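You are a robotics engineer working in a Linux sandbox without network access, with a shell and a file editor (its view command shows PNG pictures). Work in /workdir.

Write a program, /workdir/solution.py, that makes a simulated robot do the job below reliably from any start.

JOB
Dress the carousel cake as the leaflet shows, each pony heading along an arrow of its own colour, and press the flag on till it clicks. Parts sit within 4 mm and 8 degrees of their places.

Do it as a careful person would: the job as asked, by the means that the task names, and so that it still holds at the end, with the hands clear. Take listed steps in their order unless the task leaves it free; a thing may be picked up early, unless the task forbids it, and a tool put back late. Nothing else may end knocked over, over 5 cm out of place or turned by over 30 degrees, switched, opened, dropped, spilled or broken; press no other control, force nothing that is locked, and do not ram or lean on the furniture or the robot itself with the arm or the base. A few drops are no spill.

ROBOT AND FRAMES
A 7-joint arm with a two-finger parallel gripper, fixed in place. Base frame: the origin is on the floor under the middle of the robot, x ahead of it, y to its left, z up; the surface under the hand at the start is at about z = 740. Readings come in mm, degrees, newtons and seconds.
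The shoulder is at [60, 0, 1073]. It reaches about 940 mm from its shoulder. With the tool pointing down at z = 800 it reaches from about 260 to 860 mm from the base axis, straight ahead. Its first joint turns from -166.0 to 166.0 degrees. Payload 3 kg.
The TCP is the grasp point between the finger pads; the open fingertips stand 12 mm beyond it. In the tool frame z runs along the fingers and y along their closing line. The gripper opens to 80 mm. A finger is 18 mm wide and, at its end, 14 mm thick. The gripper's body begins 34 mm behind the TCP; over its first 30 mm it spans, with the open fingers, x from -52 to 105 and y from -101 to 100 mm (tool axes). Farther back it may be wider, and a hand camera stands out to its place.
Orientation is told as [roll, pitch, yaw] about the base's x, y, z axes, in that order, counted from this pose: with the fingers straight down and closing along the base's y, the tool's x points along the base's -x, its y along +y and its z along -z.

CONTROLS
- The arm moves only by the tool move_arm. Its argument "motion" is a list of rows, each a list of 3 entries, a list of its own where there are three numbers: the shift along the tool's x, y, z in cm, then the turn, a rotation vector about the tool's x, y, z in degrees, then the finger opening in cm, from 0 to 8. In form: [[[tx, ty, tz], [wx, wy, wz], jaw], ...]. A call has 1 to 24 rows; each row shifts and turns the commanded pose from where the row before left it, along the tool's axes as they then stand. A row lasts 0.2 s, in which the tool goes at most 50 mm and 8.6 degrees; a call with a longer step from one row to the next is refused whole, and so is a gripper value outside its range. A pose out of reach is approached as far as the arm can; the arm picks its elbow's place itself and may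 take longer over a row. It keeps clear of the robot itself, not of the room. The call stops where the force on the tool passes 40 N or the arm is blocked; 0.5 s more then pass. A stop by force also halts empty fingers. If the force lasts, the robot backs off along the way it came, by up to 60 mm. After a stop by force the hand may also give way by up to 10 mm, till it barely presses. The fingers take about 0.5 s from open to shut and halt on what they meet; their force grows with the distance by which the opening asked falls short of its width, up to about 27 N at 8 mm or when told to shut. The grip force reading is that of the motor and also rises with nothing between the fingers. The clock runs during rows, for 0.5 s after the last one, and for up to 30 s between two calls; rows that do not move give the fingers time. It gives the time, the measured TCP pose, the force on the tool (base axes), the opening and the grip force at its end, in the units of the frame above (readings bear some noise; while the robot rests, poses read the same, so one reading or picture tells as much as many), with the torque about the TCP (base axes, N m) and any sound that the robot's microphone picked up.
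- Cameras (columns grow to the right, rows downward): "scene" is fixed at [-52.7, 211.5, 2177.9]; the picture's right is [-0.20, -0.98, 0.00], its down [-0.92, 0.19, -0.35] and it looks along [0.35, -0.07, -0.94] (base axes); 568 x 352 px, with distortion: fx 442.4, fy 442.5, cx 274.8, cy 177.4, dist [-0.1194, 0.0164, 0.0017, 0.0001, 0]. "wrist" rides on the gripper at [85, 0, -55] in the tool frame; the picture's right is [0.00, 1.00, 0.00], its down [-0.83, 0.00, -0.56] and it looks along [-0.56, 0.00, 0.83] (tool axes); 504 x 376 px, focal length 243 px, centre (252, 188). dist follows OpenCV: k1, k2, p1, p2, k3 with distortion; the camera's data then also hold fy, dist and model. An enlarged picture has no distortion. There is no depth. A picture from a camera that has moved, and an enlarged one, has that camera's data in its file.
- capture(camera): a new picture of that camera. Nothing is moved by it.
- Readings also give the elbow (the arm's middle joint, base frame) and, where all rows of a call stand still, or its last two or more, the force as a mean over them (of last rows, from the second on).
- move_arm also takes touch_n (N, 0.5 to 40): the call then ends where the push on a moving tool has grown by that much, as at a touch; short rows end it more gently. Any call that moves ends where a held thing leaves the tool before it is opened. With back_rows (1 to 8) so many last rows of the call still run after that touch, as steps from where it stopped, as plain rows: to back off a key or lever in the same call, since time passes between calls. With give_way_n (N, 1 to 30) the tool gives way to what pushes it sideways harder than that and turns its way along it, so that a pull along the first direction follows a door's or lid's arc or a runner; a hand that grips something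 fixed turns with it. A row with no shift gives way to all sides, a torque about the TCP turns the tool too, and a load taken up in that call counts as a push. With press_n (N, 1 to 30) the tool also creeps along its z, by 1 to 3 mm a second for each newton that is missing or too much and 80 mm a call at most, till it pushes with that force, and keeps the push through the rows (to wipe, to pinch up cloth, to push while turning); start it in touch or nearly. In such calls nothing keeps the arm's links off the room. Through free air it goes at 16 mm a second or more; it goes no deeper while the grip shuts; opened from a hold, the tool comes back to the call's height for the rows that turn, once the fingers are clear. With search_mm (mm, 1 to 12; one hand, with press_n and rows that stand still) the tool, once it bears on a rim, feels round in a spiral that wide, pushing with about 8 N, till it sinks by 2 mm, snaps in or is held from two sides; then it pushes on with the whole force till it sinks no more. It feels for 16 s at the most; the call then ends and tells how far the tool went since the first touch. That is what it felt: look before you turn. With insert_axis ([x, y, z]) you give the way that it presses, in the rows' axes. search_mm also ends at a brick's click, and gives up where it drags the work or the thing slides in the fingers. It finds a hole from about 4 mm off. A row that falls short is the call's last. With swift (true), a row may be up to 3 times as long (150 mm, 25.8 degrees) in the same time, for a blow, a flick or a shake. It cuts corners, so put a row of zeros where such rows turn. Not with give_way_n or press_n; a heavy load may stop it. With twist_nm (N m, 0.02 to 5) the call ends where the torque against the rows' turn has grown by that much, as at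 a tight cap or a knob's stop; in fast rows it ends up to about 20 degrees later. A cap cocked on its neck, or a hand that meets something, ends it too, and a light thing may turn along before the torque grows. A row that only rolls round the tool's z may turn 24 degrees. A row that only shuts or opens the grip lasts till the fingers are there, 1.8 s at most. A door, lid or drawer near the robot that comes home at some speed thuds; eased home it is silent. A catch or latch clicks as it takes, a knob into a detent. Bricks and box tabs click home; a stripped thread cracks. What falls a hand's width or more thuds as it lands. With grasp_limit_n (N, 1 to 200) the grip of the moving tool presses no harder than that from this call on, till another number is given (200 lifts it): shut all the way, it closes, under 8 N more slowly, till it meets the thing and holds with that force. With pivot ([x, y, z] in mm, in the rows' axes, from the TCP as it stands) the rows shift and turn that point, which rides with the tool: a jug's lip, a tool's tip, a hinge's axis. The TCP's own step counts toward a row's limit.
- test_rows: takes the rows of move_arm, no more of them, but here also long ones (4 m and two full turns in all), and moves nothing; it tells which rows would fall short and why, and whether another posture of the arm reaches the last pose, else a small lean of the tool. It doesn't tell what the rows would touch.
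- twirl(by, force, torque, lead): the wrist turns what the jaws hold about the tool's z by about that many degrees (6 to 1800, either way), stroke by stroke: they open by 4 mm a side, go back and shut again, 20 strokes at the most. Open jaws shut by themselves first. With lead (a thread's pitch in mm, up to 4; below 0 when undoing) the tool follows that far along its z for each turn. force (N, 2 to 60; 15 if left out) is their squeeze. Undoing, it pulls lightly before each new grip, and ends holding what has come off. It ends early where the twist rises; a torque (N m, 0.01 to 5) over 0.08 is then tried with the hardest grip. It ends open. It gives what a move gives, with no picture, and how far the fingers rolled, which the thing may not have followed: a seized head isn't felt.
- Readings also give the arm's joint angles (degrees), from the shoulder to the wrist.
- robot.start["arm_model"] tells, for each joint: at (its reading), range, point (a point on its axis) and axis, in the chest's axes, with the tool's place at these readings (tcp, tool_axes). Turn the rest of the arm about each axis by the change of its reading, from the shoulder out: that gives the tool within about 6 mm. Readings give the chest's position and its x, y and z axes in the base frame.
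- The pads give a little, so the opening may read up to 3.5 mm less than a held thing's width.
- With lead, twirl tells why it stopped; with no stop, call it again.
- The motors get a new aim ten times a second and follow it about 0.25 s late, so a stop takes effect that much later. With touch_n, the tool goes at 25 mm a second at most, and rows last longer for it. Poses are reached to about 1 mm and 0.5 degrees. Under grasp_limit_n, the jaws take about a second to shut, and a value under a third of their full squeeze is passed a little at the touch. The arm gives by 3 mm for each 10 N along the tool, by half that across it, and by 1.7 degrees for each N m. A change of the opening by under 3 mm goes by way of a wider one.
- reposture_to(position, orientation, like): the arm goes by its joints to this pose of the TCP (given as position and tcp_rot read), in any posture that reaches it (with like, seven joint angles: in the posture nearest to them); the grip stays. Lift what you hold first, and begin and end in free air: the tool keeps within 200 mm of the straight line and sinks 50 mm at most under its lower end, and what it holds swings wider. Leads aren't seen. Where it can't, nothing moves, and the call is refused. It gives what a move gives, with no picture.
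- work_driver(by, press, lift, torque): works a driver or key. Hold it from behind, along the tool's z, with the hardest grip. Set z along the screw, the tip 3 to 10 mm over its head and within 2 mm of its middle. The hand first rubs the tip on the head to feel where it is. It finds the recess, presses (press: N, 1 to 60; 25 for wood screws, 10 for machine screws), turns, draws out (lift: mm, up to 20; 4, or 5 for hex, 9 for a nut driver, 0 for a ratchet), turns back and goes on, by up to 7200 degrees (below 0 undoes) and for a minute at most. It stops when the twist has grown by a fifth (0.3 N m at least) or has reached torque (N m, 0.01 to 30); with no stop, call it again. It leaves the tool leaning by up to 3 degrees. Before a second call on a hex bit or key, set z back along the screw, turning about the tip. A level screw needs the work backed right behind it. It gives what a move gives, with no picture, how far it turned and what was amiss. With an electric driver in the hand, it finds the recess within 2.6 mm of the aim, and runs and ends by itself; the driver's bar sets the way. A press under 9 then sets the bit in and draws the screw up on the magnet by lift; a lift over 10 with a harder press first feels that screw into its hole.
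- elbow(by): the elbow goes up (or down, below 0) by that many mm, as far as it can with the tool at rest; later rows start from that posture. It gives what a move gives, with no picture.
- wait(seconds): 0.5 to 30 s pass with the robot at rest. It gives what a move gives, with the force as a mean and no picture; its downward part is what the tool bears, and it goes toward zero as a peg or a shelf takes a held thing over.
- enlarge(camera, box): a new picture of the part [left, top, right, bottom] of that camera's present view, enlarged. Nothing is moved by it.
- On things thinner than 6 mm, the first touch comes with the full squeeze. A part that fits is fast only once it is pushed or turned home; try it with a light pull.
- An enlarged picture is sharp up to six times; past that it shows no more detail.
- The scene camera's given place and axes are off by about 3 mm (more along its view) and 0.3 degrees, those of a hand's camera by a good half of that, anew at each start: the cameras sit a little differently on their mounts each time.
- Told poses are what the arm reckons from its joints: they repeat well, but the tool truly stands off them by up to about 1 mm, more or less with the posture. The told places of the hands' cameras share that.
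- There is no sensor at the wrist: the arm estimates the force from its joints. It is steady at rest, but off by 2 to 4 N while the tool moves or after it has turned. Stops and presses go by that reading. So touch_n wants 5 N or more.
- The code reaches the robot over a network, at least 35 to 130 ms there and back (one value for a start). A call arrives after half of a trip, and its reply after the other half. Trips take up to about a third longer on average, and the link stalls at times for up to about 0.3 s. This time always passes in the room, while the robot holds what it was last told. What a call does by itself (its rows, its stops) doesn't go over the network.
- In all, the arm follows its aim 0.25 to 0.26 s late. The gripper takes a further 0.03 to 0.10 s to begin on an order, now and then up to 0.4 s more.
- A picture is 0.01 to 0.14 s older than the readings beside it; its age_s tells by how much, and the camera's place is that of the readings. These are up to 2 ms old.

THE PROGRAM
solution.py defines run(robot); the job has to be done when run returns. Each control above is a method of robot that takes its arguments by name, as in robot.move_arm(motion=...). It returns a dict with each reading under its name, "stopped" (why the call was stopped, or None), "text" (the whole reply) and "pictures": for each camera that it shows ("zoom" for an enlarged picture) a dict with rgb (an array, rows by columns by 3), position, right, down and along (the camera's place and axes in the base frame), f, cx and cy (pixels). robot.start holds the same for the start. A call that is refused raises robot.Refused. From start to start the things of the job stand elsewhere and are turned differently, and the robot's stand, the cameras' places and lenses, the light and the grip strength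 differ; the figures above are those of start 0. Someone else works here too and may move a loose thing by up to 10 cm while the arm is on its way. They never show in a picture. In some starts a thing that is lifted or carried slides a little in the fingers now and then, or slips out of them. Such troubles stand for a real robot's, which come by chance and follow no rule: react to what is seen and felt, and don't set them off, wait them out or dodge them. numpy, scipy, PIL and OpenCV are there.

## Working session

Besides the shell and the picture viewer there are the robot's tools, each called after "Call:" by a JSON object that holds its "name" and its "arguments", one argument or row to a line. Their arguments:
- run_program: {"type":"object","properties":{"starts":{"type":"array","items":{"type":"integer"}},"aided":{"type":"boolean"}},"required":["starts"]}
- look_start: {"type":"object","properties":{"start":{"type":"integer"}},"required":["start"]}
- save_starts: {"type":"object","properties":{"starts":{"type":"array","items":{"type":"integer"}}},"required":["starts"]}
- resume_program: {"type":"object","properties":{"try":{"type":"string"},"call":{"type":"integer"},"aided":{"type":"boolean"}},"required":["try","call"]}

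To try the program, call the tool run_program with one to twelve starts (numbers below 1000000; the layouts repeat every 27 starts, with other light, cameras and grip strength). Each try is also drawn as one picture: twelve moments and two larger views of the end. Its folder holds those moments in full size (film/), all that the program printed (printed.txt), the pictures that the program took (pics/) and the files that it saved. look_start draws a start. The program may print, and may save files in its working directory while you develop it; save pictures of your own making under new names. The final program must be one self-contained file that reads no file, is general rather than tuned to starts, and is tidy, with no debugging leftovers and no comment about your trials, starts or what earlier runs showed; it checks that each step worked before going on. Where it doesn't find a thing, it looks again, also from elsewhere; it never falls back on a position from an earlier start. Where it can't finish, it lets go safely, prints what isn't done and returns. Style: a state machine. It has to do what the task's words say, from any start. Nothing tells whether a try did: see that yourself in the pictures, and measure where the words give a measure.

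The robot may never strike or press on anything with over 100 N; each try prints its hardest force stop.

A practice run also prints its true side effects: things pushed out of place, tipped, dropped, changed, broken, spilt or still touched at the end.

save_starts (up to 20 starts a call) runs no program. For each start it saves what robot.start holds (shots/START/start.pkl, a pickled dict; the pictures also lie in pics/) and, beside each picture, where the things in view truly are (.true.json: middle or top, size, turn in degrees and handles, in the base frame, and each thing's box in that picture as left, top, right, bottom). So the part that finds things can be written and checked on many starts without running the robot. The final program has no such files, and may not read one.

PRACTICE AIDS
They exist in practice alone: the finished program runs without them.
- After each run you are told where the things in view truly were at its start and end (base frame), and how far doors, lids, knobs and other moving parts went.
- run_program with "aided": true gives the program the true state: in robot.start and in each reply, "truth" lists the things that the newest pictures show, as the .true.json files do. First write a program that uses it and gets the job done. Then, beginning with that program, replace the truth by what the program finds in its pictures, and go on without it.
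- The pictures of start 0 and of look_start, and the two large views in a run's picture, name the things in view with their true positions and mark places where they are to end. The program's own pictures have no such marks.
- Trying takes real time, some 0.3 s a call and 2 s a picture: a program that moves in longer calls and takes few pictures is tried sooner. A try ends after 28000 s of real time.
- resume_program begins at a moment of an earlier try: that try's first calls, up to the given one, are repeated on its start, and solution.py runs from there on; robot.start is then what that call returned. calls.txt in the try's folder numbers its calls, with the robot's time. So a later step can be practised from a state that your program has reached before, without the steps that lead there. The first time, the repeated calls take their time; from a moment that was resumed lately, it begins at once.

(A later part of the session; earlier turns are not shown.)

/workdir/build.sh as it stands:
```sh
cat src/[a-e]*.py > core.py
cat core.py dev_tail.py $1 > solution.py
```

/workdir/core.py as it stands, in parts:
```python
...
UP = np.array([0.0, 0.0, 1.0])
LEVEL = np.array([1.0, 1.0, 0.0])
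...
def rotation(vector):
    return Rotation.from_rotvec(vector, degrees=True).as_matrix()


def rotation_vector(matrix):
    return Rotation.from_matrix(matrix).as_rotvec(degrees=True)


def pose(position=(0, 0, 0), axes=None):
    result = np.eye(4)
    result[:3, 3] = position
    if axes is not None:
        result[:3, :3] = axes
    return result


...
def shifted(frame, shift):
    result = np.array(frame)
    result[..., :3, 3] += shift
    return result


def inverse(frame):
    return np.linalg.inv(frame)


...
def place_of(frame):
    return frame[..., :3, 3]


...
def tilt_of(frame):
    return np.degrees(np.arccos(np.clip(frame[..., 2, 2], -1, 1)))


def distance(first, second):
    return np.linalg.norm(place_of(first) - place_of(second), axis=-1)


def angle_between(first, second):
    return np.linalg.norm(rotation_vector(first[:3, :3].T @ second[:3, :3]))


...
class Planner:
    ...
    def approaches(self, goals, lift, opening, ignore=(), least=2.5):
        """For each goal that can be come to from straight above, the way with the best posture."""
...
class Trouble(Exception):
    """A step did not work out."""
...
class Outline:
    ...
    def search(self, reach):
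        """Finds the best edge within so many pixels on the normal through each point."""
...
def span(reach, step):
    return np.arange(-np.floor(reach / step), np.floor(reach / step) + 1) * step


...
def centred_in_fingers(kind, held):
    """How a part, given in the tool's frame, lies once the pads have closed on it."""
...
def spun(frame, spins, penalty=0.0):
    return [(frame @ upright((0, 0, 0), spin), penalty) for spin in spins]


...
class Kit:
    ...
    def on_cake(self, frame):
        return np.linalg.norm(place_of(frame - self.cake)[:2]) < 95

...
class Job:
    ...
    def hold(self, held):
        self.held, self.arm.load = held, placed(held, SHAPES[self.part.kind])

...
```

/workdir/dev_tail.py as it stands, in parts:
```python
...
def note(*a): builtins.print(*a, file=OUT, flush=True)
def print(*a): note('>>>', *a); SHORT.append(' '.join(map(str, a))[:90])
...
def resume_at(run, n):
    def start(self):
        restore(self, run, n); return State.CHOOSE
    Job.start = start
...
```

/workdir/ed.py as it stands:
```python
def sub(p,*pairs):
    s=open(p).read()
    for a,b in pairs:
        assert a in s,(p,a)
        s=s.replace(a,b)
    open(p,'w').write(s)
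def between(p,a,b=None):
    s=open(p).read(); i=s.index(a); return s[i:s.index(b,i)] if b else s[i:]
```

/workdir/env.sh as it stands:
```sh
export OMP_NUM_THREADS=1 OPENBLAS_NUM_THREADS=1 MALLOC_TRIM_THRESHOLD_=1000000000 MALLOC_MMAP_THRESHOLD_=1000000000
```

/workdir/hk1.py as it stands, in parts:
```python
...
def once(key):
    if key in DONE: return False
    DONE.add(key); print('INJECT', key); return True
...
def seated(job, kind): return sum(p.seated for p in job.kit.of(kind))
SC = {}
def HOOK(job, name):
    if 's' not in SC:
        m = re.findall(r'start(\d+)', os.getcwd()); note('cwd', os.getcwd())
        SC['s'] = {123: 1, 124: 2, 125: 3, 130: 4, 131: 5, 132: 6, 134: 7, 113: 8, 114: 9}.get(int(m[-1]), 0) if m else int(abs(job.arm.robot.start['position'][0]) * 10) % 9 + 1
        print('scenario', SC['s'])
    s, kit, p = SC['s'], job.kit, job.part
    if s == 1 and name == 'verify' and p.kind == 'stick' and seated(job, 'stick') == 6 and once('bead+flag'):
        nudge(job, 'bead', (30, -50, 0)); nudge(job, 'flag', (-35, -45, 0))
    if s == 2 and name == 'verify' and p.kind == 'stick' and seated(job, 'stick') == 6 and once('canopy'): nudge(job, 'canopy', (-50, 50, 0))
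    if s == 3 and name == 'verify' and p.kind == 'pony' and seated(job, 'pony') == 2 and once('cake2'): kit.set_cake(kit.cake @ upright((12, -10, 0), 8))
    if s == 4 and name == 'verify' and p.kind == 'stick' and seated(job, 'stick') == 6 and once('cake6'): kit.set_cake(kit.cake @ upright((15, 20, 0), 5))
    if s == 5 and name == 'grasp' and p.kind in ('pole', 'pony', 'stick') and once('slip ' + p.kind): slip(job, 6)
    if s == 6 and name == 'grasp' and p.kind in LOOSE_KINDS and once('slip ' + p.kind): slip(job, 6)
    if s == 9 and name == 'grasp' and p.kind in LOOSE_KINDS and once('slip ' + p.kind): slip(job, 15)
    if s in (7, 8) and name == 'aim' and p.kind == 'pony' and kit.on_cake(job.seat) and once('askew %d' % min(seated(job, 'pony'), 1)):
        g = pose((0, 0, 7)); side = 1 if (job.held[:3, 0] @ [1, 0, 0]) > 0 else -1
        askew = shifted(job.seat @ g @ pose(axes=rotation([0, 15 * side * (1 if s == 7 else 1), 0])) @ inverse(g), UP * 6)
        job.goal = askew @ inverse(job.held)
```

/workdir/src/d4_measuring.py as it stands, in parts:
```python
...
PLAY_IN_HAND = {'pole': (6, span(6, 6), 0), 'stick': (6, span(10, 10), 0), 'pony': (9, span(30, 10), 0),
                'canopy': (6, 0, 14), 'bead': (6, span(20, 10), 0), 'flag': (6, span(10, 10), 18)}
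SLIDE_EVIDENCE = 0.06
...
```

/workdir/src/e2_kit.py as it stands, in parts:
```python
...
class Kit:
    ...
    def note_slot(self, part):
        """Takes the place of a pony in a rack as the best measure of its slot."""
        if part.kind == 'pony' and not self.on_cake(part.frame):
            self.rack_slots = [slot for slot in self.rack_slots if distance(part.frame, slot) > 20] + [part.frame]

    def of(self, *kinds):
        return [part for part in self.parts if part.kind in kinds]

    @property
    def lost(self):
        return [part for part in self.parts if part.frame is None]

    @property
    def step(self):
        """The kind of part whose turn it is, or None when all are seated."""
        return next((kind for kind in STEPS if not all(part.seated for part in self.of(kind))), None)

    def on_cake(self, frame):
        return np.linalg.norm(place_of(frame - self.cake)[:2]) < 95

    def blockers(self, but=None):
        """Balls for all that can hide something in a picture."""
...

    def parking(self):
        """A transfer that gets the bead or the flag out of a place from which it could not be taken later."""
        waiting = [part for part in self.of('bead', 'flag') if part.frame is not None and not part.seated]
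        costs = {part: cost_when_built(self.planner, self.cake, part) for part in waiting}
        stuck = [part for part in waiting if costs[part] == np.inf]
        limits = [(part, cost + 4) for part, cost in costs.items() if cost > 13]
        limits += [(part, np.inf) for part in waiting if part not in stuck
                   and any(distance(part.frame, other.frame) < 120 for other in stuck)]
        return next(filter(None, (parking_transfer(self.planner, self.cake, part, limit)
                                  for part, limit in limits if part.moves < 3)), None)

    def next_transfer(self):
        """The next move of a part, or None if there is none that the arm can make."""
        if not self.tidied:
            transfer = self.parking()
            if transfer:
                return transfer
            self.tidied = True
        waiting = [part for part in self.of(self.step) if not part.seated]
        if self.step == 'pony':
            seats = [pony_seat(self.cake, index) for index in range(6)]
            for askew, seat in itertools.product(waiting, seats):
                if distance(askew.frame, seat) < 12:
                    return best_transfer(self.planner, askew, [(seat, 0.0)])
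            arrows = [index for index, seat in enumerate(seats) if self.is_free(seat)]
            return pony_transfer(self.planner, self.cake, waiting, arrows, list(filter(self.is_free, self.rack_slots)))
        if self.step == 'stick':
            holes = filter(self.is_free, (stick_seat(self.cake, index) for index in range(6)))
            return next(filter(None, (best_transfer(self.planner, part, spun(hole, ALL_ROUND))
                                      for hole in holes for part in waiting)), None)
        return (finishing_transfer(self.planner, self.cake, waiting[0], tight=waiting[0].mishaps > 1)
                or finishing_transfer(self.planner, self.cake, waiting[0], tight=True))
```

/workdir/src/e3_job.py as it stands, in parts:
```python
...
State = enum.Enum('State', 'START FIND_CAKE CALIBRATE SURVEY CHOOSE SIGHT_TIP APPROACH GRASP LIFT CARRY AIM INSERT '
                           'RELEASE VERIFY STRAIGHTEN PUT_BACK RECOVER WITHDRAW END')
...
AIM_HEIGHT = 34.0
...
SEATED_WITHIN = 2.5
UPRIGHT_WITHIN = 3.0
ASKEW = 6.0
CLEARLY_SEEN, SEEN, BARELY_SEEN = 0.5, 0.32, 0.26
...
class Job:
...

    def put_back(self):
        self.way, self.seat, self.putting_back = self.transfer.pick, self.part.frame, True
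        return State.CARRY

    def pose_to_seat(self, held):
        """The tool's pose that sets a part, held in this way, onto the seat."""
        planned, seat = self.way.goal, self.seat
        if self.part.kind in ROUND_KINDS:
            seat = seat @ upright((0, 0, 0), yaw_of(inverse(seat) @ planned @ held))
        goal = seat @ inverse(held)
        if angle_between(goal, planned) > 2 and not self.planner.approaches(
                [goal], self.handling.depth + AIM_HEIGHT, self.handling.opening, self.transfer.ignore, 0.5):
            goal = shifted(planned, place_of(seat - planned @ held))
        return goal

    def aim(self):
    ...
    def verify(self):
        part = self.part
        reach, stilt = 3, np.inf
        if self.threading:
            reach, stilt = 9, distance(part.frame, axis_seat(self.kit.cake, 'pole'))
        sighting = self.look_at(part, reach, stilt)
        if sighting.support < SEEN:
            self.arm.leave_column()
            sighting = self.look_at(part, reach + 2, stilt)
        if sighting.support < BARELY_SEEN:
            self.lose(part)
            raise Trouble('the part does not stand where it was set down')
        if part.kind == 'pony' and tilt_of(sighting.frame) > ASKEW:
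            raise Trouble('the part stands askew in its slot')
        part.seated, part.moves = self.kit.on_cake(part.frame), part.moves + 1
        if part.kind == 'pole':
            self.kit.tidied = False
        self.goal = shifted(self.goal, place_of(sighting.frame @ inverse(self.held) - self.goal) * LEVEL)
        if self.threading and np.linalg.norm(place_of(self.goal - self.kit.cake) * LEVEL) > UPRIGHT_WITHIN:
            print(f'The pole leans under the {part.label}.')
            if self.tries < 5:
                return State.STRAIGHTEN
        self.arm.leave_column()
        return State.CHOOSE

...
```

```bash
cd /workdir; for d in runs/025_* runs/026_*; do awk -v d=$d '/:[A-Z_]+ n[0-9]/{tag=$0} /\[[0-9]+\] pic/{pic=$1} /measure_standing pony/{ if ($4<0.5) print d, tag, pic, $4, $6,$7,$8,$9 }' $d/out.txt; done; sed -n 232,246p runs/026_start134/out.txt | cut -c1-150; cat data.py vis.py shw.py
```

```text
runs/025_start36 blue pony 8:VERIFY n99 t148.5 [100] 0.30 [-1. 1.9 0. ]
runs/025_start36 blue pony 8:VERIFY n99 t148.5 [102] 0.35 [-3.1 3.4 -0.1] tilt
runs/025_start36 blue pony 8:APPROACH n103 t152.7 [106] 0.30 [ 0.4 -0.2 0.2]
runs/025_start36 blue pony 8:APPROACH n103 t152.7 [108] 0.33 [-2.4 2.9 0. ]
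runs/026_start113 yellow pony 13:VERIFY n82 t149.2 [83] 0.32 [-0. 0.7 -0.2] tilt
runs/026_start113 yellow pony 13:APPROACH n85 t154.4 [88] 0.34 [ 2.9 -1.4 -0.
runs/026_start113 yellow pony 13:APPROACH n90 t162.1 [95] 0.35 [ 5.2 -2.7 0.2]
runs/026_start113 blue pony 8:VERIFY n135 t252.3 [136] 0.31 [-0.2 0.2 -0.1] tilt
runs/026_start113 blue pony 8:APPROACH n138 t257.1 [141] 0.38 [ 0.2 -3.8 -0.
runs/026_start113 blue pony 8:APPROACH n143 t264.3 [148] 0.37 [ 0.2 -5.9 0.1]
runs/026_start130 yellow pony 13:APPROACH n181 t327.1 [185] 0.40 [-0.3 1.1 -0.1] tilt
runs/026_start134 blue pony 9:VERIFY n113 t198.8 [114] 0.44 [-0. 3.8 0.3] tilt
runs/026_start134 blue pony 9:APPROACH n116 t202.9 [119] 0.37 [-0.3 4.7 0.1] tilt
runs/026_start134 blue pony 9:APPROACH n121 t209.7 [126] 0.35 [0.1 6.2 0.1] tilt
runs/026_start134 blue pony 9:VERIFY n158 t284.1 [159] 0.29 [ 0.6 -2. 0.
runs/026_start134 blue pony 9:VERIFY n158 t284.1 [161] 0.39 [-0.4 5.1 0.1] tilt
runs/026_start134 blue pony 9:APPROACH n162 t290.5 [165] 0.33 [-0.1 4.3 0.1] tilt
runs/026_start134 blue pony 9:VERIFY n215 t373.1 [216] 0.28 [-0.1 2.4 0.1] tilt
runs/026_start134 blue pony 9:VERIFY n215 t373.1 [218] 0.35 [-1.1 5.4 -0. ]
runs/026_start134 yellow pony 13:APPROACH n293 t513.6 [297] 0.46 [-0.2 1.3 0.1] tilt
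  [207] move t362.2 [441.7, 208.6, 859.4] [0.1, 21.2, 90.1] F[-0.3, -0.5, 0.5] op7.6 
  [208] move t363.0 [443.1, 206.8, 859.5] [0.0, 21.2, 90.1] F[0.3, 2.1, 0.9] op7.6 
  [209] move t364.7 [442.8, 207.5, 852.1] [0.1, 21.0, 90.1] F[-0.3, -2.9, 0.5] op7.6 ['stopped in row 6: the force on the tool changed by as much as w
  [210] move t365.5 [442.2, 206.6, 859.8] [0.0, 20.9, 90.1] F[0.2, -3.7, 0.2] op7.6 
  [211] move t366.2 [445.9, 207.0, 859.1] [0.0, 21.0, 90.1] F[-1.5, 1.2, 0.8] op7.6 
  [212] move t368.2 [445.6, 206.2, 848.6] [-0.3, 20.6, 90.0] F[2.4, 1.2, 0.1] op7.6 ['stopped in row 6: the force on the tool changed by as much as wa
  [213] move t369.4 [445.0, 207.2, 847.3] [-0.9, 20.1, 89.8] F[-2.6, -2.0, 13.5] op7.6 
blue pony 9:RELEASE n213 t369.4
blue pony 9:VERIFY n215 t373.1
  [216] pic
     measure_standing pony support 0.28 moved [-0.1  2.4  0.1] tilt 0.0 yaw -0.2
  [218] pic
     measure_standing pony support 0.35 moved [-1.1  5.4 -0. ] tilt 0.0 yaw 0.1
blue pony 9:CHOOSE n218 t376.4
== yellow pony 12 cost 11.4 [430. 472. 752.] -> [479. 114. 815.] tilt 27 5s
import pickle,glob,json,cv2,numpy as np,re,os
from core import *
def runs(pat='01[23]_*'): return sorted(glob.glob('runs/'+pat))
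def log(run):
    L=pickle.load(open(run+'/log.pkl','rb'))
    ns=sorted({int(os.path.basename(f).split('_')[0]) for f in glob.glob(run+'/pics/*.png')})
    E=[e for e in L if e['cam']]
    assert len(ns)==len(E),(run,len(ns),len(E))
    for e,n in zip(E,ns): e['file']=n
    last=None
    for e in L:
        if 'position' in e['reply'] and (last is None or e['call'] not in ('capture','enlarge')): last=e['reply']
        e['tool']=tool_pose(last['position'],last['tcp_rot'][2],last['tcp_rot'][1],last['tcp_rot'][0]); e['opening']=last['opening']
    return L
def rawpic(run,e,cam=None):
    cam=cam or e['cam'][0]
    f=f"{run}/pics/{e['file']:03d}_{cam}"
    d=json.load(open(f+'.json')); d['rgb']=cv2.imread(f+'.png')[:,:,::-1].copy(); return d
def pic(run,e,mounting=None,cam=None):
    if mounting is None: mounting=e['extra'].get('mounting',np.eye(4))
    if isinstance(mounting,dict): mounting=mounting['wrist']
    return Picture(rawpic(run,e,cam),mounting,e['tool'],e['opening'])
def pics(L,pat): return [e for e in L if e['cam'] and re.search(pat,e['tag'])]
def tool_at(L,e):
    r=[x for x in L if x['n']<=e['n'] and 'position' in x['reply']][-1]['reply']
    return tool_pose(r['position'],r['tcp_rot'][2],r['tcp_rot'][1],r['tcp_rot'][0])
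def sheet(ims,cols,out,scale=1,labels=None):
    o=[]
    for i,im in enumerate(ims):
        im=np.ascontiguousarray(im[:,:,::-1]) if im.ndim==3 else cv2.cvtColor(im,cv2.COLOR_GRAY2BGR)
        if scale!=1: im=cv2.resize(im,None,fx=scale,fy=scale,interpolation=cv2.INTER_AREA if scale<1 else cv2.INTER_CUBIC)
        if labels: cv2.putText(im,str(labels[i]),(3,12),0,0.45,(0,255,0),1)
        o.append(im)
    H=max(i.shape[0] for i in o);W=max(i.shape[1] for i in o)
    o=[cv2.copyMakeBorder(i,0,H-i.shape[0]+2,0,W-i.shape[1]+2,0) for i in o]
    while len(o)%cols: o.append(o[0]*0)
    cv2.imwrite(out,np.vstack([np.hstack(o[i:i+cols]) for i in range(0,len(o),cols)]))
def true_cake(L):
    t=[t for t in L[0]['reply']['truth'] if t['name']=='iced cake'][0]
    return upright((t['centre'][0],t['centre'][1],752),t['yaw']+90)
from data import *
def draw(P,outs,scale=2,found=False,col=(0,255,0)):
    im=cv2.resize(P.rgb,None,fx=scale,fy=scale,interpolation=cv2.INTER_CUBIC)
    g=200/max(60,np.percentile(im,97)); im=np.clip(im*g,0,255).astype(np.uint8)
    for o in outs:
        for p in o.pixels: cv2.circle(im,tuple(np.round((p*scale-0.5)*16).astype(int)),10,col,-1,cv2.LINE_AA,4)
        if found and o.found is not None:
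            for p,s in zip(o.found,o.strength):
                if s>0.5: cv2.circle(im,tuple(np.round((p*scale-0.5)*16).astype(int)),10,(0,128,255),-1,cv2.LINE_AA,4)
    return im
def calib(ps,cake,mount=True,verbose=False):
    M=ps[0].mounting; v=np.zeros(10); sp=np.array([5,5,0.6,3, 1.0,1.0,2.5,.12,.12,.12])
    if not mount: sp[4:]=1e-3
    fr=lambda v: cake@upright(v[:3],v[3])
    for reach in (8,6,4,3,2,2):
        M['wrist']=displacement(v[4:]) if mount else M['wrist']
        O=[Outline(p,'cake',fr(v)) for p in ps]
        for o in O: o.search(reach)
        f=lambda v: np.concatenate([o.misses(fr(v),o.picture.told@displacement(v[4:]) if mount else None) for o in O])
        v=settle(f,np.concatenate([o.strength for o in O])*0.05,v,sp,reach/3)
    if mount: M['wrist']=displacement(v[4:])
    return fr(v),v,O,f(v)
def mounted(r,L=None):
    f=r+'/cal.pkl'
    if os.path.exists(f): return pickle.load(open(f,'rb'))
    L=L or log(r); M={'wrist':np.eye(4),'scene':np.eye(4)}
    ps=[pic(r,e,M) for e in pics(L,'^cake') if e['call']=='enlarge']
    c=calib(ps,true_cake(L))[0]
    pickle.dump((M,c),open(f,'wb')); return M,c
def fit(ps,kind,frame,sp=(3,3,1,1e-3,1e-3,3),reaches=(3,2,1.2,0.8,0.8),hides=None):
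    v=np.zeros(6); sp=np.array(sp,float); fr=lambda v: frame@displacement(v)
    for reach in reaches:
        O=[Outline(p,kind,fr(v)) for p in ps]
        for o in O: o.search(max(2,reach*o.picture.scale_at(place_of(frame)+UP*40)))
        f=lambda v: np.concatenate([o.misses(fr(v)) for o in O])
        v=settle(f,np.concatenate([o.strength for o in O])*0.2,v,sp,max(0.7,reach*0.6))
    O=[Outline(p,kind,fr(v)) for p in ps]
    for o in O: o.search(2)
    return fr(v),v,O
def crop(im,O,scale,m=20):
    p=np.vstack([o.pixels for o in O])*scale; a=np.maximum(p.min(0)-m,0).astype(int); b=(p.max(0)+m).astype(int)
    return im[a[1]:b[1],a[0]:b[0]]
def rectify(P,frame,xs,zs,y,k=12,marks=None):
    X,Z=np.meshgrid(np.arange(xs[0],xs[1],1/k)+.5/k,np.arange(zs[1],zs[0],-1/k)-.5/k)
    px=P.project(transform(frame,np.stack([X,np.full_like(X,y),Z],-1).reshape(-1,3))).reshape(X.shape+(2,))
    im=cv2.remap(P.rgb,(px-.5).astype(np.float32),None,cv2.INTER_CUBIC); im=np.clip(im*(230/np.percentile(im,99)),0,255).astype(np.uint8)
    for x in range(int(np.ceil(xs[0]/5))*5,xs[1],5):
        for z in range(int(np.ceil(zs[0]/5))*5,zs[1],5):
            cv2.circle(im,(int((x-xs[0])*k),int((zs[1]-z)*k)),2 if x%10 or z%10 else 3,(0,255,255),-1)
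        if x%10==0: cv2.putText(im,str(x),(int((x-xs[0])*k)-8,im.shape[0]-4),0,.5,(0,255,255))
    for z in range(int(np.ceil(zs[0]/10))*10,zs[1],10): cv2.putText(im,str(z),(2,int((zs[1]-z)*k)+5),0,.5,(0,255,255))
    if marks is not None: cv2.polylines(im,[np.round(np.c_[marks[:,0]-xs[0],zs[1]-marks[:,1]]*k*16).astype(np.int32)],True,(0,255,0),1,cv2.LINE_AA,4)
    return im
FLAGS={1:(375,-84,-118),2:(288,169,-86),3:(303,17,-99),6:(460,7,-140),10:(310,282,133),15:(369,209,-70),18:(392,264,128),20:(311,-102,-56),21:(437,188,73),25:(355,-39,168)}
def start_of(r): return int(r.split('start')[1])
def true_flag(r):
    if start_of(r) not in FLAGS: return None
    x,y,a=FLAGS[start_of(r)]; return upright(np.array([x,y,752.])-15*heading(float(a)),a)

def show(P,kind,frames,scale=2,mask=False):
    O=[Outline(P,kind,f) for f in frames]; im=draw(P,[],scale)
    for o,c in zip(O,((0,255,0),(0,128,255),(255,0,255))*9):
        for p in o.pixels: cv2.circle(im,tuple(np.round((p*scale-0.5)*16).astype(int)),10,c,-1,cv2.LINE_AA,4)
    if mask:
        m=cv2.resize(P.clear.astype(np.uint8),im.shape[1::-1],interpolation=0); im[cv2.morphologyEx(m,cv2.MORPH_GRADIENT,np.ones((2,2)))>0]=(0,255,255)
    return im
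from vis import *
import sys
r=glob.glob('runs/'+sys.argv[1])[0]; L=log(r); a,b=int(sys.argv[2]),int(sys.argv[3])
E=[e for e in L if e['cam'] and a<=e['n']<=b and e['n']>0]
sheet([rawpic(r,e)['rgb'] for e in E],int(sys.argv[4]) if len(sys.argv)>4 else 3,'pics/s.png',float(sys.argv[5]) if len(sys.argv)>5 else 1,[f"{e['n']} {e['tag']}" for e in E])
```

```bash
cd /workdir; . ./env.sh; cat > /tmp/v.py <<'E'
import glob,re,numpy as np,collections
D=collections.defaultdict(list)
for f in sorted(glob.glob('runs/02[56]_*/out.txt')):
    tag=''
    for l in open(f):
        if re.search(r':[A-Z_]+ n\d',l): tag=l
        m=re.search(r'measure_standing (\w+) support (\S+) moved \[(.*)\] tilt (\S+) yaw (\S+)',l)
        if m and 'VERIFY' in tag:
            v=np.array(m[3].split(),float); D[m[1]].append((round(float(np.hypot(*v[:2])),1),float(m[2]),f[5:17]))
for k,v in D.items(): print(k,len(v),sorted(v)[::-1][:12])
E
python /tmp/v.py; grep -c "stopped .* short" runs/02[56]_*/out.txt; grep -h ">>>" runs/02[56]_*/out.txt | grep -v "INJECT\|scenario\|dressed" | sed 's/[0-9]\+/N/' | sort | uniq -c | sort -rn
```

```text
pole 24 [(1.2, 0.56, '025_start39/'), (1.0, 0.56, '025_start41/'), (1.0, 0.55, '025_start57/'), (0.8, 0.63, '026_start125'), (0.8, 0.5, '026_start131'), (0.8, 0.5, '025_start58/'), (0.8, 0.5, '025_start34/'), (0.6, 0.67, '026_start132'), (0.6, 0.5, '025_start79/'), (0.5, 0.63, '026_start123'), (0.4, 0.67, '026_start117'), (0.4, 0.56, '026_start130')]
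pony 166 [(5.5, 0.35, '026_start134'), (5.1, 0.39, '026_start134'), (4.6, 0.35, '025_start36/'), (3.8, 0.44, '026_start134'), (2.9, 0.67, '025_start36/'), (2.4, 0.28, '026_start134'), (2.1, 0.3, '025_start36/'), (2.1, 0.29, '026_start134'), (1.6, 0.57, '025_start72/'), (1.3, 0.6, '025_start35/'), (1.1, 0.62, '026_start117'), (1.1, 0.56, '025_start34/')]
stick 151 [(2.1, 0.36, '026_start117'), (1.5, 0.55, '025_start36/'), (1.5, 0.53, '026_start112'), (1.5, 0.45, '025_start57/'), (1.3, 0.54, '026_start114'), (1.3, 0.47, '025_start40/'), (1.2, 0.6, '026_start116'), (1.2, 0.47, '026_start131'), (1.2, 0.46, '025_start79/'), (1.1, 0.62, '026_start117'), (1.1, 0.58, '025_start40/'), (1.1, 0.55, '025_start73/')]
canopy 24 [(0.9, 0.81, '025_start34/'), (0.9, 0.79, '025_start39/'), (0.8, 0.84, '026_start124'), (0.7, 0.86, '026_start123'), (0.7, 0.85, '026_start117'), (0.7, 0.74, '025_start79/'), (0.6, 0.81, '026_start113'), (0.6, 0.78, '025_start41/'), (0.5, 0.83, '026_start131'), (0.5, 0.83, '025_start36/'), (0.5, 0.83, '025_start35/'), (0.5, 0.81, '026_start112')]
bead 28 [(8.6, 0.75, '025_start34/'), (1.4, 0.85, '025_start34/'), (1.3, 0.9, '026_start134'), (0.9, 0.92, '026_start117'), (0.9, 0.9, '026_start116'), (0.9, 0.89, '025_start79/'), (0.8, 0.85, '026_start114'), (0.7, 0.91, '025_start40/'), (0.7, 0.91, '025_start36/'), (0.7, 0.86, '025_start41/'), (0.6, 0.91, '026_start123'), (0.6, 0.9, '026_start132')]
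flag 29 [(1.5, 0.7, '026_start124'), (1.2, 0.72, '026_start132'), (1.0, 0.67, '025_start41/'), (1.0, 0.51, '026_start113'), (0.9, 0.75, '026_start116'), (0.9, 0.68, '025_start79/'), (0.8, 0.64, '025_start73/'), (0.7, 0.73, '025_start40/'), (0.7, 0.72, '026_start124'), (0.7, 0.71, '026_start114'), (0.7, 0.65, '026_start131'), (0.6, 0.74, '026_start124')]
runs/025_start34/out.txt:0
runs/025_start35/out.txt:0
runs/025_start36/out.txt:0
runs/025_start38/out.txt:0
runs/025_start39/out.txt:1
runs/025_start40/out.txt:0
runs/025_start41/out.txt:0
runs/025_start57/out.txt:0
runs/025_start58/out.txt:0
runs/025_start72/out.txt:1
runs/025_start73/out.txt:1
runs/025_start79/out.txt:0
runs/026_start112/out.txt:0
runs/026_start113/out.txt:1
runs/026_start114/out.txt:0
runs/026_start116/out.txt:1
runs/026_start117/out.txt:0
runs/026_start123/out.txt:0
runs/026_start124/out.txt:0
runs/026_start125/out.txt:0
runs/026_start130/out.txt:0
runs/026_start131/out.txt:0
runs/026_start132/out.txt:0
runs/026_start134/out.txt:5
     44 >>> The bead has been moved.
      7 >>> LIFT, stick: the part has slid too far to be carried
      7 >>> GRASP, bead: the fingers met something
      5 >>> The pink pony stopped N mm short of its seat.
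      5 >>> The blue pony stopped N mm short of its seat.
      3 >>> VERIFY, blue pony: the part stands askew in its slot
      3 >>> LIFT, blue pony: the part has slid too far to be carried
      2 >>> GRASP, flag: the part slipped out of the fingers
      2 >>> GRASP, canopy: the part slipped out of the fingers
      2 >>> GRASP, bead: the part slipped out of the fingers
      2 >>> APPROACH, blue pony: there is no room for the fingers
      1 >>> VERIFY, yellow pony: the part stands askew in its slot
      1 >>> The pole leans under the flag.
      1 >>> The pole leans under the bead.
      1 >>> SIGHT_TIP, canopy: the top of the pole is not over the cake
      1 >>> Not done: bead, flag.
      1 >>> LIFT, flag: the part has slid too far to be carried
      1 >>> LIFT, canopy: the part slipped out of the fingers
      1 >>> GRASP, stick: the part slipped out of the fingers
      1 >>> GRASP, pole: the part slipped out of the fingers
      1 >>> GRASP, pink pony: the part slipped out of the fingers
      1 >>> APPROACH, yellow pony: there is no room for the fingers
      1 >>> APPROACH, flag: the part has been moved
      1 >>> APPROACH, canopy: the part has been moved
      1 >>> APPROACH, bead: there is no room for the fingers
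      1 >>> APPROACH, bead: the part is not where it was seen
      1 >>> APPROACH, bead: the part has been moved
      1 >>> AIM, blue pony: the cake is not where it was seen
```

```bash
cd /workdir; for r in 026_start116 025_start*; do for f in runs/$r/out.txt; do grep -B16 -A14 "pony stopped 1[01] mm" $f | cut -c1-130 | head -60; done; done | head -120
```

```text
  [187] pic
     measure_standing pony support 0.52 moved [-0.5 -0.1 -0. ] tilt 0.0 yaw 0.5
pink pony 11:GRASP n187 t342.8
pink pony 11:LIFT n190 t347.7
  [193] pic
     measure_held pony support 0.43 moved [ 0.3 -1.6 -0.8] tilt 0.1 yaw -0.1
pink pony 11:CARRY n193 t350.8
pink pony 11:AIM n195 t365.4
  [197] pic
     measure_held pony support 0.52 moved [ 0.2 -1.4  0.4] tilt 0.2 yaw -0.1
   seat moved [0. 0. 0.] goal moved [-0.3  1.4 -0.1] 0.2
pink pony 11:INSERT n197 t366.8
  [198] move t375.4 [419.0, 588.5, 823.7] [0.0, 15.8, 90.2] F[-0.3, -0.5, -0.5] op7.5 
  [199] move t376.4 [420.0, 589.7, 814.6] [0.0, 15.8, 90.2] F[-0.4, -0.3, -0.2] op7.5 
  [200] move t378.1 [419.8, 589.5, 808.2] [0.0, 15.9, 90.2] F[0.0, -2.3, 1.5] op7.5 ['stopped in row 6: the force on the tool chan
  [201] move t378.9 [419.1, 589.3, 814.7] [0.0, 15.8, 90.2] F[0.4, -0.8, 0.5] op7.5 
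>>> The pink pony stopped 10 mm short of its seat.
  [202] move t379.9 [419.5, 588.8, 844.9] [0.0, 15.9, 90.2] F[0.9, 1.8, 0.4] op7.5 
pink pony 11:AIM n202 t379.9
  [204] pic
     measure_held pony support 0.53 moved [ 0.7 -0.2  0.5] tilt 0.2 yaw -0.0
   seat moved [0. 0. 0.] goal moved [-0.9  0.3 -0.1] 0.2
pink pony 11:INSERT n204 t380.8
  [205] move t389.4 [418.5, 588.1, 824.3] [0.0, 15.8, 90.2] F[0.3, 1.1, 0.6] op7.5 
  [206] move t390.5 [419.5, 587.5, 814.5] [0.0, 15.8, 90.2] F[0.3, 0.9, 0.0] op7.5 
  [207] move t392.3 [419.1, 587.7, 798.3] [0.0, 16.0, 90.2] F[0.5, -3.1, 0.3] op7.5 
pink pony 11:RELEASE n207 t392.3
pink pony 11:VERIFY n209 t395.1
  [210] pic
     measure_standing pony support 0.59 moved [0.2 0.1 0.5] tilt 0.0 yaw 0.0
pink pony 11:CHOOSE n211 t397.5
  [218] pic
     measure_standing pony support 0.54 moved [-0.2 -0.4 -0.1] tilt 0.0 yaw 0.2
pink pony 11:GRASP n218 t317.6
pink pony 11:LIFT n221 t322.1
  [224] pic
     measure_held pony support 0.47 moved [ 0.7 -0.2 -0.5] tilt 0.0 yaw -0.1
pink pony 11:CARRY n224 t325.1
pink pony 11:AIM n226 t332.4
  [228] pic
     measure_held pony support 0.49 moved [ 1.  -1.2  1.1] tilt 0.1 yaw -0.1
   seat moved [0. 0. 0.] goal moved [-0.6  0.8 -1.4] 0.1
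pink pony 11:INSERT n228 t333.9
  [229] move t337.2 [-47.8, 727.3, 821.8] [-0.1, 15.9, 134.6] F[0.7, -1.1, 1.0] op7.8 
  [230] move t338.2 [-46.7, 727.0, 813.0] [-0.1, 15.9, 134.6] F[0.4, 0.6, 0.0] op7.8 
  [231] move t339.9 [-46.7, 727.1, 805.9] [0.2, 16.0, 134.8] F[0.7, -1.1, -0.8] op7.8 ['stopped in row 6: the force on the tool ch
  [232] move t340.6 [-46.7, 726.8, 812.0] [0.2, 16.0, 134.8] F[-0.2, 1.6, -3.3] op7.8 
>>> The pink pony stopped 10 mm short of its seat.
  [233] move t341.6 [-46.5, 727.3, 843.8] [0.2, 15.9, 134.8] F[-1.6, 0.7, -3.2] op7.8 
pink pony 11:AIM n233 t341.6
  [235] pic
     measure_held pony support 0.49 moved [ 0.5 -0.9  0.9] tilt 0.1 yaw -0.1
   seat moved [0. 0. 0.] goal moved [-0.1  0.5 -1.3] 0.1
pink pony 11:INSERT n235 t342.3
  [236] move t345.5 [-46.9, 726.3, 822.9] [0.1, 15.9, 134.8] F[0.4, 0.5, -0.6] op7.8 
  [237] move t346.5 [-46.1, 728.0, 812.6] [0.1, 15.9, 134.8] F[-0.5, 0.9, 1.2] op7.8 
  [238] move t348.3 [-46.5, 727.1, 805.7] [0.2, 16.0, 134.8] F[0.9, -2.8, 1.5] op7.8 ['stopped in row 6: the force on the tool cha
  [239] move t349.0 [-46.5, 726.7, 812.8] [0.2, 15.9, 134.8] F[0.5, -1.2, -1.6] op7.8 
  [240] move t349.8 [-44.0, 727.4, 813.0] [0.2, 15.9, 134.8] F[-0.1, -1.4, -1.0] op7.8 
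  [241] move t351.5 [-44.5, 727.7, 808.0] [0.2, 15.9, 134.8] F[1.4, 2.5, 2.3] op7.8 ['stopped in row 6: the force on the tool chan
  [242] move t352.2 [-44.2, 727.2, 812.5] [0.2, 16.0, 134.8] F[3.4, 1.0, -0.8] op7.8 
  [243] move t353.0 [-45.4, 728.9, 813.4] [0.1, 15.9, 134.8] F[-2.3, 1.8, 3.4] op7.8 
```

```bash
cd /workdir; . ./env.sh; cat ed.py; cat > /tmp/e.py <<'E'
from ed import *
sub('src/e3_job.py',
('''    def put_back(self):
        self.way, self.seat, self.putting_back = self.transfer.pick, self.part.frame, True
        return State.CARRY
''','''    def put_back(self):
        """Takes the part to where it came from, to be gripped afresh; a pony may go to any rack slot that it fits."""
        self.way, self.seat, self.putting_back = self.transfer.pick, self.part.frame, True
        if self.part.kind == 'pony':
            seats = [self.seat, *(seat for slot in self.kit.free_slots for seat, _ in spun(slot, (0, 180)))]
            ways = self.planner.approaches([seat @ inverse(self.held) for seat in seats], self.handling.lifts[0],
                                           self.handling.opening, least=1.5)
            if ways:
                self.way = min(ways, key=lambda way: way.cost + 10 * (way.index > 0))
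                self.seat = seats[self.way.index]
        return State.CARRY
'''),
('''        """The tool's pose that sets a part, held in this way, onto the seat."""
''','''        """The tool's pose that sets a part, held in this way, onto the seat as upright as there is room for."""
'''),
('''        goal = seat @ inverse(held)
        if angle_between(goal, planned) > 2 and not self.planner.approaches(
                [goal], self.handling.depth + AIM_HEIGHT, self.handling.opening, self.transfer.ignore, 0.5):
            goal = shifted(planned, place_of(seat - planned @ held))
        return goal
''','''        turn = rotation_vector((seat @ inverse(planned @ held))[:3, :3])
        for share in (1.0, 0.5, 0.0):
            turned = pose(axes=rotation(share * turn)) @ planned
            goal = shifted(turned, place_of(seat - turned @ held))
            if share * np.linalg.norm(turn) < 2 or self.planner.approaches(
                    [goal], self.handling.depth + AIM_HEIGHT, self.handling.opening, self.transfer.ignore, 0.5):
                break
        if tilt_of(goal @ held) > ASKEW and not self.putting_back:
            raise Trouble('the part has tipped too far in the fingers')
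        return goal
'''),
('''        if part.kind == 'pony' and tilt_of(sighting.frame) > ASKEW:
            raise Trouble('the part stands askew in its slot')
''','''        if part.kind == 'pony' and (tilt_of(sighting.frame) > ASKEW or sighting.support < CLEARLY_SEEN
                                    and distance(sighting.frame, part.frame) > SEATED_WITHIN):
            raise Trouble('the part stands askew in its slot')
'''),
('''        self.goal = shifted(self.goal, place_of(sighting.frame @ inverse(self.held) - self.goal) * LEVEL)
        if self.threading and np.linalg.norm(place_of(self.goal - self.kit.cake) * LEVEL) > UPRIGHT_WITHIN:
''','''        gripped = sighting.frame @ pose(UP * inverse(self.held)[2, 3])
        self.goal = shifted(self.goal, place_of(gripped - self.goal) * LEVEL)
        if self.threading and np.linalg.norm(place_of(self.goal - self.kit.cake) * LEVEL) > UPRIGHT_WITHIN:
'''),
('ASKEW = 6.0','ASKEW = 5.0'),
)
sub('src/e2_kit.py',
('''    def parking(self):
''','''    @property
    def free_slots(self):
        return list(filter(self.is_free, self.rack_slots))

    def parking(self):
'''),
('arrows, list(filter(self.is_free, self.rack_slots)))','arrows, self.free_slots)'))
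sub('src/d4_measuring.py',("'flag': (6, span(10, 10), 18)}","'flag': (6, span(10, 10), 26)}"))
E
python /tmp/e.py; grep -n "look_at(part, reach" -B6 -A8 src/e3_job.py | head -50
```

```text
def sub(p,*pairs):
    s=open(p).read()
    for a,b in pairs:
        assert a in s,(p,a)
        s=s.replace(a,b)
    open(p,'w').write(s)
def between(p,a,b=None):
    s=open(p).read(); i=s.index(a); return s[i:s.index(b,i)] if b else s[i:]
348-
349-    def verify(self):
350-        part = self.part
351-        reach, stilt = 3, np.inf
352-        if self.threading:
353-            reach, stilt = 9, distance(part.frame, axis_seat(self.kit.cake, 'pole'))
354:        sighting = self.look_at(part, reach, stilt)
355-        if sighting.support < SEEN:
356-            self.arm.leave_column()
357:            sighting = self.look_at(part, reach + 2, stilt)
358-        if sighting.support < BARELY_SEEN:
359-            self.lose(part)
360-            raise Trouble('the part does not stand where it was set down')
361-        if part.kind == 'pony' and (tilt_of(sighting.frame) > ASKEW or sighting.support < CLEARLY_SEEN
362-                                    and distance(sighting.frame, part.frame) > SEATED_WITHIN):
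363-            raise Trouble('the part stands askew in its slot')
364-        part.seated, part.moves = self.kit.on_cake(part.frame), part.moves + 1
365-        if part.kind == 'pole':
```

```bash
cd /workdir; . ./env.sh; cat > /tmp/e.py <<'E'
from ed import *
old=between('src/e3_job.py','    def put_back(self):','    def pose_to_seat')
sub('src/e3_job.py',(old,'''    def put_back(self):
        """Takes the part back to be gripped afresh; a tipped pony goes to a slot where there is room to right it."""
        self.way, self.seat, self.putting_back = self.transfer.pick, self.part.frame, True
        if self.part.kind == 'pony' and tilt_of(self.pose_to_seat(self.held) @ self.held) > ASKEW:
            seats = [seat for slot in self.kit.free_slots for seat, _ in spun(slot, (0, 180))]
            ways = self.planner.approaches([seat @ inverse(self.held) for seat in seats], self.handling.lifts[0],
                                           self.handling.opening)
            if ways:
                self.way, self.seat = ways[0], seats[ways[0].index]
        return State.CARRY

'''))
sub('hk1.py',("{123: 1, 124: 2, 125: 3, 130: 4, 131: 5, 132: 6, 134: 7, 113: 8, 114: 9}","{123: 1, 124: 2, 125: 3, 130: 4, 131: 5, 132: 6, 134: 7, 113: 8, 114: 9, 140: 7, 141: 7, 142: 10, 143: 10, 144: 11, 145: 12}"))
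E
python /tmp/e.py; grep -n "CHOOSE" runs/026_start134/out.txt | head -8; ls runs/026_start134; cat runs/026_start134/calls.txt | sed -n 88,95p | cut -c1-150; df -h /workdir | tail -1; du -sh runs
```

```text
28::CHOOSE n36 t33.8
55:pole:CHOOSE n59 t94.5
91:pink pony 10:CHOOSE n91 t156.3
118:blue pony 9:CHOOSE n115 t201.8
125:blue pony 9:CHOOSE n120 t208.6
177:blue pony 9:CHOOSE n161 t287.7
245:blue pony 9:CHOOSE n218 t376.4
268:yellow pony 12:CHOOSE n242 t419.1
calls.txt
film
film.png
log.pkl
out.txt
pics
printed.txt
solution.py
states.pkl
survey.pkl
88 152.8 s move_arm
89 154.0 s move_arm
90 154.1 s enlarge
91 156.3 s move_arm
92 158.5 s move_arm
93 160.6 s reposture_to
94 162.6 s reposture_to
95 163.9 s move_arm
/dev/vda        252G  3.6G   78G   5% /
2.1G	runs
```

```bash
cd /workdir; . ./env.sh; cat > hk2.py <<'E'

resume_at('026_start134', 91)
_H = HOOK
def HOOK(job, name):
    p = job.part
    if name == 'approach' and p.kind == 'pony' and seated(job, 'pony') == 2 and job.kit.on_cake(job.seat) and once('tip in hand'):
        SC['nominal'] = inverse(job.goal) @ job.standing
        job.goal = job.goal @ pose(axes=rotation([0, -17, 0])); SC['fake'] = True
        note('pitch now', 180 - tilt_of(job.goal))
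    if name == 'grasp' and SC.pop('fake', 0): job.hold(centred_in_fingers('pony', SC['nominal']))
    if name == 'verify' and seated(job, 'pony') == 3: return State.END
    return _H(job, name)
E
cat hk1.py hk2.py > /tmp/x.py; sh build.sh /tmp/x.py; python -c "import solution"; rm -f out.txt
```

```text
(no output)
```

Call:
{"name": "resume_program", "arguments": {
  "try": "026_start134",
  "call": 91
}}

```text
start 134: the program ran to its end; ended at 413 s after 127 calls; force stops 0; side effects: none; picture: runs/027_start134/film.png
truly, at the start (base frame, mm): iced cake middle [515.0, 175.0, 791.0], turned -90.0 degrees; pink pony biscuit middle [430.0, 560.0, 782.0], turned -90.0 degrees; blue pony biscuit middle [510.0, 473.0, 782.0], turned -90.0 degrees; yellow pony biscuit middle [590.0, 560.0, 782.0], turned 90.0 degrees; pink pony biscuit middle [590.0, 473.0, 782.0], turned 90.0 degrees; blue pony biscuit middle [510.0, 560.0, 782.0], turned -90.0 degrees; yellow pony biscuit middle [430.0, 473.0, 782.0], turned -90.0 degrees; candy stick middle [430.0, 400.0, 819.0], turned -90.0 degrees; candy stick middle [510.0, 400.0, 819.0], turned -90.0 degrees; candy stick middle [590.0, 400.0, 819.0], turned -90.0 degrees; candy stick middle [430.0, 345.0, 819.0], turned -90.0 degrees; candy stick middle [510.0, 345.0, 819.0], turned -90.0 degrees; candy stick middle [590.0, 345.0, 819.0], turned -90.0 degrees; centre pole middle [602.0, -7.0, 863.0], turned -90.0 degrees; striped canopy middle [464.0, -176.0, 788.0], turned 90.0 degrees; wooden bead middle [476.0, -24.0, 762.0], turned 105.0 degrees
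truly, at the end (base frame, mm): iced cake middle [515.0, 175.0, 791.0], turned -90.0 degrees; pink pony biscuit middle [480.0, 236.0, 846.0], turned -150.0 degrees; blue pony biscuit middle [585.0, 175.0, 846.0], turned 90.0 degrees; yellow pony biscuit middle [590.0, 560.0, 782.0], turned 90.0 degrees; pink pony biscuit middle [590.0, 473.0, 782.0], turned 90.0 degrees; blue pony biscuit middle [429.0, 559.0, 782.0], turned -90.0 degrees; yellow pony biscuit middle [480.0, 114.0, 846.0], turned -30.0 degrees; candy stick middle [430.0, 400.0, 819.0], turned -90.0 degrees; candy stick middle [511.0, 396.0, 820.0], turned -92.0 degrees; candy stick middle [590.0, 400.0, 819.0], turned -90.0 degrees; candy stick middle [430.0, 345.0, 819.0], turned -90.0 degrees; candy stick middle [590.0, 345.0, 819.0], turned -90.0 degrees; centre pole middle [515.0, 175.0, 915.0], turned -48.0 degrees; striped canopy middle [464.0, -176.0, 788.0], turned 90.0 degrees; wooden bead middle [476.0, -24.0, 762.0], turned 105.0 degrees; pennant flag middle [468.0, 22.0, 786.0], turned 31.0 degrees
scenario 7 | INJECT askew 1 | VERIFY, blue pony: the part stands askew in its slot | APPROACH, blue pony: there is no room for the fingers | AIM, blue pony: the part has tipped too far in the fingers | INJECT tip in hand | AIM, blue pony: the part has tipped too far in the fingers | Not done: canopy, stick, stick, stick, stick, stick, stick, blue pony, pink pony, yellow p [265s 202MB]
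```

```bash
cd /workdir; grep -v "pic$" runs/027_start134/out.txt | cut -c1-125 | sed -n 20,140p | grep -v "LIFT\|CARRY\|RELEASE\|GRASP"
```

```text
blue pony 9:VERIFY n23 t202.6
     measure_standing pony support 0.43 moved [-0.3  3.8  0.4] tilt 0.0 yaw 0.1
>>> VERIFY, blue pony: the part stands askew in its slot
blue pony 9:RECOVER n24 t202.6
blue pony 9:CHOOSE n25 t206.0
== blue pony 9 cost 11.8 [444. 174. 815.] -> [444. 174. 815.] tilt 27 2s
blue pony 9:APPROACH n26 t207.2
     measure_standing pony support 0.38 moved [-0.3  4.8 -0. ] tilt 0.0 yaw -0.5
>>> APPROACH, blue pony: there is no room for the fingers
blue pony 9:RECOVER n29 t209.6
blue pony 9:CHOOSE n30 t212.9
== blue pony 9 cost 27.2 [444. 174. 815.] -> [444. 174. 815.] tilt 21 1s
blue pony 9:APPROACH n31 t214.1
     measure_standing pony support 0.32 moved [0.3 3.5 0. ] tilt 0.0 yaw 0.1
     measure_held pony support 0.50 moved [ 0.1 -0.6  1.3] tilt 0.4 yaw 0.1
blue pony 9:AIM n43 t240.3
>>> AIM, blue pony: the part has tipped too far in the fingers
blue pony 9:RECOVER n43 t240.3
blue pony 9:PUT_BACK n43 t240.3
blue pony 9:AIM n45 t244.4
     measure_held pony support 0.53 moved [-0.  -1.1  1. ] tilt 0.3 yaw -0.1
   seat moved [-14.4 384.8 -63.6] goal moved [-0.2  1.  -0.9] 0.3
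blue pony 9:INSERT n47 t246.3
  [48] move t257.3 [429.8, 579.3, 819.3] [0.0, 8.3, 90.0] F[0.4, -0.4, 2.0] op7.6 
  [49] move t258.3 [430.9, 579.2, 810.3] [0.0, 8.2, 90.0] F[-0.9, -0.6, -0.1] op7.6 
  [50] move t260.3 [429.8, 580.1, 792.3] [0.0, 8.1, 90.0] F[-1.2, 2.2, 2.7] op7.6 
blue pony 9:VERIFY n52 t263.2
     measure_standing pony support 0.66 moved [-0.5 -0.8  0.1] tilt 0.0 yaw -0.0
blue pony 9:CHOOSE n54 t265.4
== yellow pony 12 cost 14.3 [430. 472. 752.] -> [479. 114. 815.] tilt 27 3s
yellow pony 12:APPROACH n55 t268.1
     measure_standing pony support 0.62 moved [-0.1 -0.5 -0.2] tilt 0.0 yaw 0.5
     measure_held pony support 0.62 moved [-0.3  0.5  0.9] tilt 0.1 yaw 0.3
yellow pony 12:AIM n67 t292.1
     measure_held pony support 0.54 moved [-0.6  0.  -0.1] tilt 0.1 yaw 0.2
   seat moved [0.5 0.2 0. ] goal moved [0.5 0.5 0.4] 0.2
yellow pony 12:INSERT n70 t293.5
  [71] move t304.6 [465.4, 121.8, 884.7] [0.0, 27.1, 149.8] F[0.6, -0.6, 0.4] op7.6 
  [72] move t305.5 [465.0, 123.6, 876.0] [0.0, 27.1, 149.8] F[-0.2, -0.4, 0.3] op7.6 
  [73] move t307.3 [465.5, 122.7, 858.9] [0.0, 27.1, 149.8] F[-0.7, -0.5, -2.0] op7.6 
yellow pony 12:VERIFY n75 t310.0
     measure_standing pony support 0.60 moved [ 0.3 -0.1  0.6] tilt 0.0 yaw 0.1
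yellow pony 12:CHOOSE n77 t312.4
== blue pony 8 cost 15.4 [510. 472. 751.] -> [584. 174. 815.] tilt 27 2s
blue pony 8:APPROACH n78 t314.6
     measure_standing pony support 0.69 moved [ 0.2 -0.2  0.2] tilt 0.0 yaw -0.1
>>> INJECT tip in hand
pitch now 10.000000000000028
     measure_held pony support 0.51 moved [  0.4 -13.3   3.3] tilt 16.7 yaw 0.1
blue pony 8:AIM n93 t345.3
>>> AIM, blue pony: the part has tipped too far in the fingers
blue pony 8:RECOVER n93 t345.3
blue pony 8:PUT_BACK n93 t345.3
blue pony 8:AIM n95 t350.1
     measure_held pony support 0.47 moved [ 0.3 -0.1 -0.1] tilt 0.1 yaw -0.0
   seat moved [-74.7 385.  -63.9] goal moved [-0.2  0.1  0.1] 0.1
blue pony 8:INSERT n97 t351.4
  [98] move t358.8 [509.0, 577.0, 820.5] [0.4, 10.3, 89.9] F[-0.7, 1.9, 0.5] op7.6 
  [99] move t359.8 [510.2, 576.0, 811.0] [0.4, 10.3, 89.9] F[-0.2, -1.9, 1.0] op7.6 
  [100] move t361.7 [509.4, 577.0, 794.1] [0.2, 10.3, 89.9] F[3.4, 0.6, 4.3] op7.6 
blue pony 8:VERIFY n102 t364.9
     measure_standing pony support 0.67 moved [-0.4  0.4  0.2] tilt 0.0 yaw -0.0
blue pony 8:CHOOSE n104 t366.9
== blue pony 8 cost 15.5 [510. 559. 752.] -> [584. 174. 815.] tilt 27 1s
blue pony 8:APPROACH n105 t368.8
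     measure_standing pony support 0.67 moved [-0.6  0.4  0.1] tilt 0.0 yaw -0.1
     measure_held pony support 0.63 moved [-0.1  0.2  0.2] tilt 0.1 yaw -0.0
blue pony 8:AIM n117 t395.8
     measure_held pony support 0.53 moved [-0.2 -1.   0.7] tilt 0.1 yaw 0.0
   seat moved [0.2 0.4 0. ] goal moved [ 0.4  1.2 -0.6] 0.2
blue pony 8:INSERT n120 t397.1
  [121] move t405.6 [584.9, 191.3, 887.3] [0.0, 27.0, 89.8] F[-0.5, -1.3, 1.2] op7.6 
  [122] move t406.6 [584.8, 191.8, 878.3] [0.0, 27.0, 89.8] F[1.2, -0.3, -1.9] op7.6 
  [123] move t408.4 [584.6, 191.5, 863.1] [0.0, 27.0, 89.8] F[-1.2, -0.5, 1.7] op7.6 
blue pony 8:VERIFY n125 t411.1
     measure_standing pony support 0.58 moved [0.1 0.1 0.4] tilt 0.0 yaw -0.1
>>> Not done: canopy, stick, stick, stick, stick, stick, stick, blue pony, pink pony, yellow pony, bead, flag.
```

```bash
cd /workdir; . ./env.sh
sh build.sh; awk 'length>120{print FILENAME": "FNR": "length}' src/*.py; python -m pyflakes core.py 2>&1 | head; cat > /tmp/u.py <<'E'
import re,ast,collections
s=open('core.py').read(); t=ast.parse(s)
names=set()
for n in ast.walk(t):
    if isinstance(n,(ast.FunctionDef,ast.ClassDef)): names.add(n.name)
    if isinstance(n,ast.Name) and isinstance(n.ctx,ast.Store): names.add(n.id)
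    if isinstance(n,ast.Attribute) and isinstance(n.ctx,ast.Store): names.add(n.attr)
    if isinstance(n,ast.alias): names.add(n.asname or n.name)
    if isinstance(n,ast.arg): names.add(n.arg)
loads=collections.Counter()
for n in ast.walk(t):
    if isinstance(n,ast.Name) and isinstance(n.ctx,ast.Load): loads[n.id]+=1
    if isinstance(n,ast.Attribute) and isinstance(n.ctx,ast.Load): loads[n.attr]+=1
print(sorted(n for n in names if not loads[n]))
for f in ast.walk(t):
    if isinstance(f,ast.FunctionDef):
        st={n.id for n in ast.walk(f) if isinstance(n,ast.Name) and isinstance(n.ctx,ast.Store)}|{a.arg for a in f.args.args}
        ld={n.id for n in ast.walk(f) if isinstance(n,ast.Name) and isinstance(n.ctx,ast.Load)}
        if st-ld-{'_','self'}: print(f.name,st-ld-{'_','self'})
E
python /tmp/u.py
```

```text
src/d2_models.py: 142: 121
src/d4_measuring.py: 80: 121
src/d4_measuring.py: 85: 122
src/d5_finding.py: 51: 122
src/d5_finding.py: 151: 122
src/e1_transfers.py: 131: 134
python3.13: No module named pyflakes
['SLOT', '_', '__init__', 'calibrate', 'carry', 'choose', 'find_cake', 'grasp', 'insert', 'least_squares', 'put_back', 'recover', 'sight_tip', 'straighten', 'survey', 'verify', 'withdraw']
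edges {'eye'}
```

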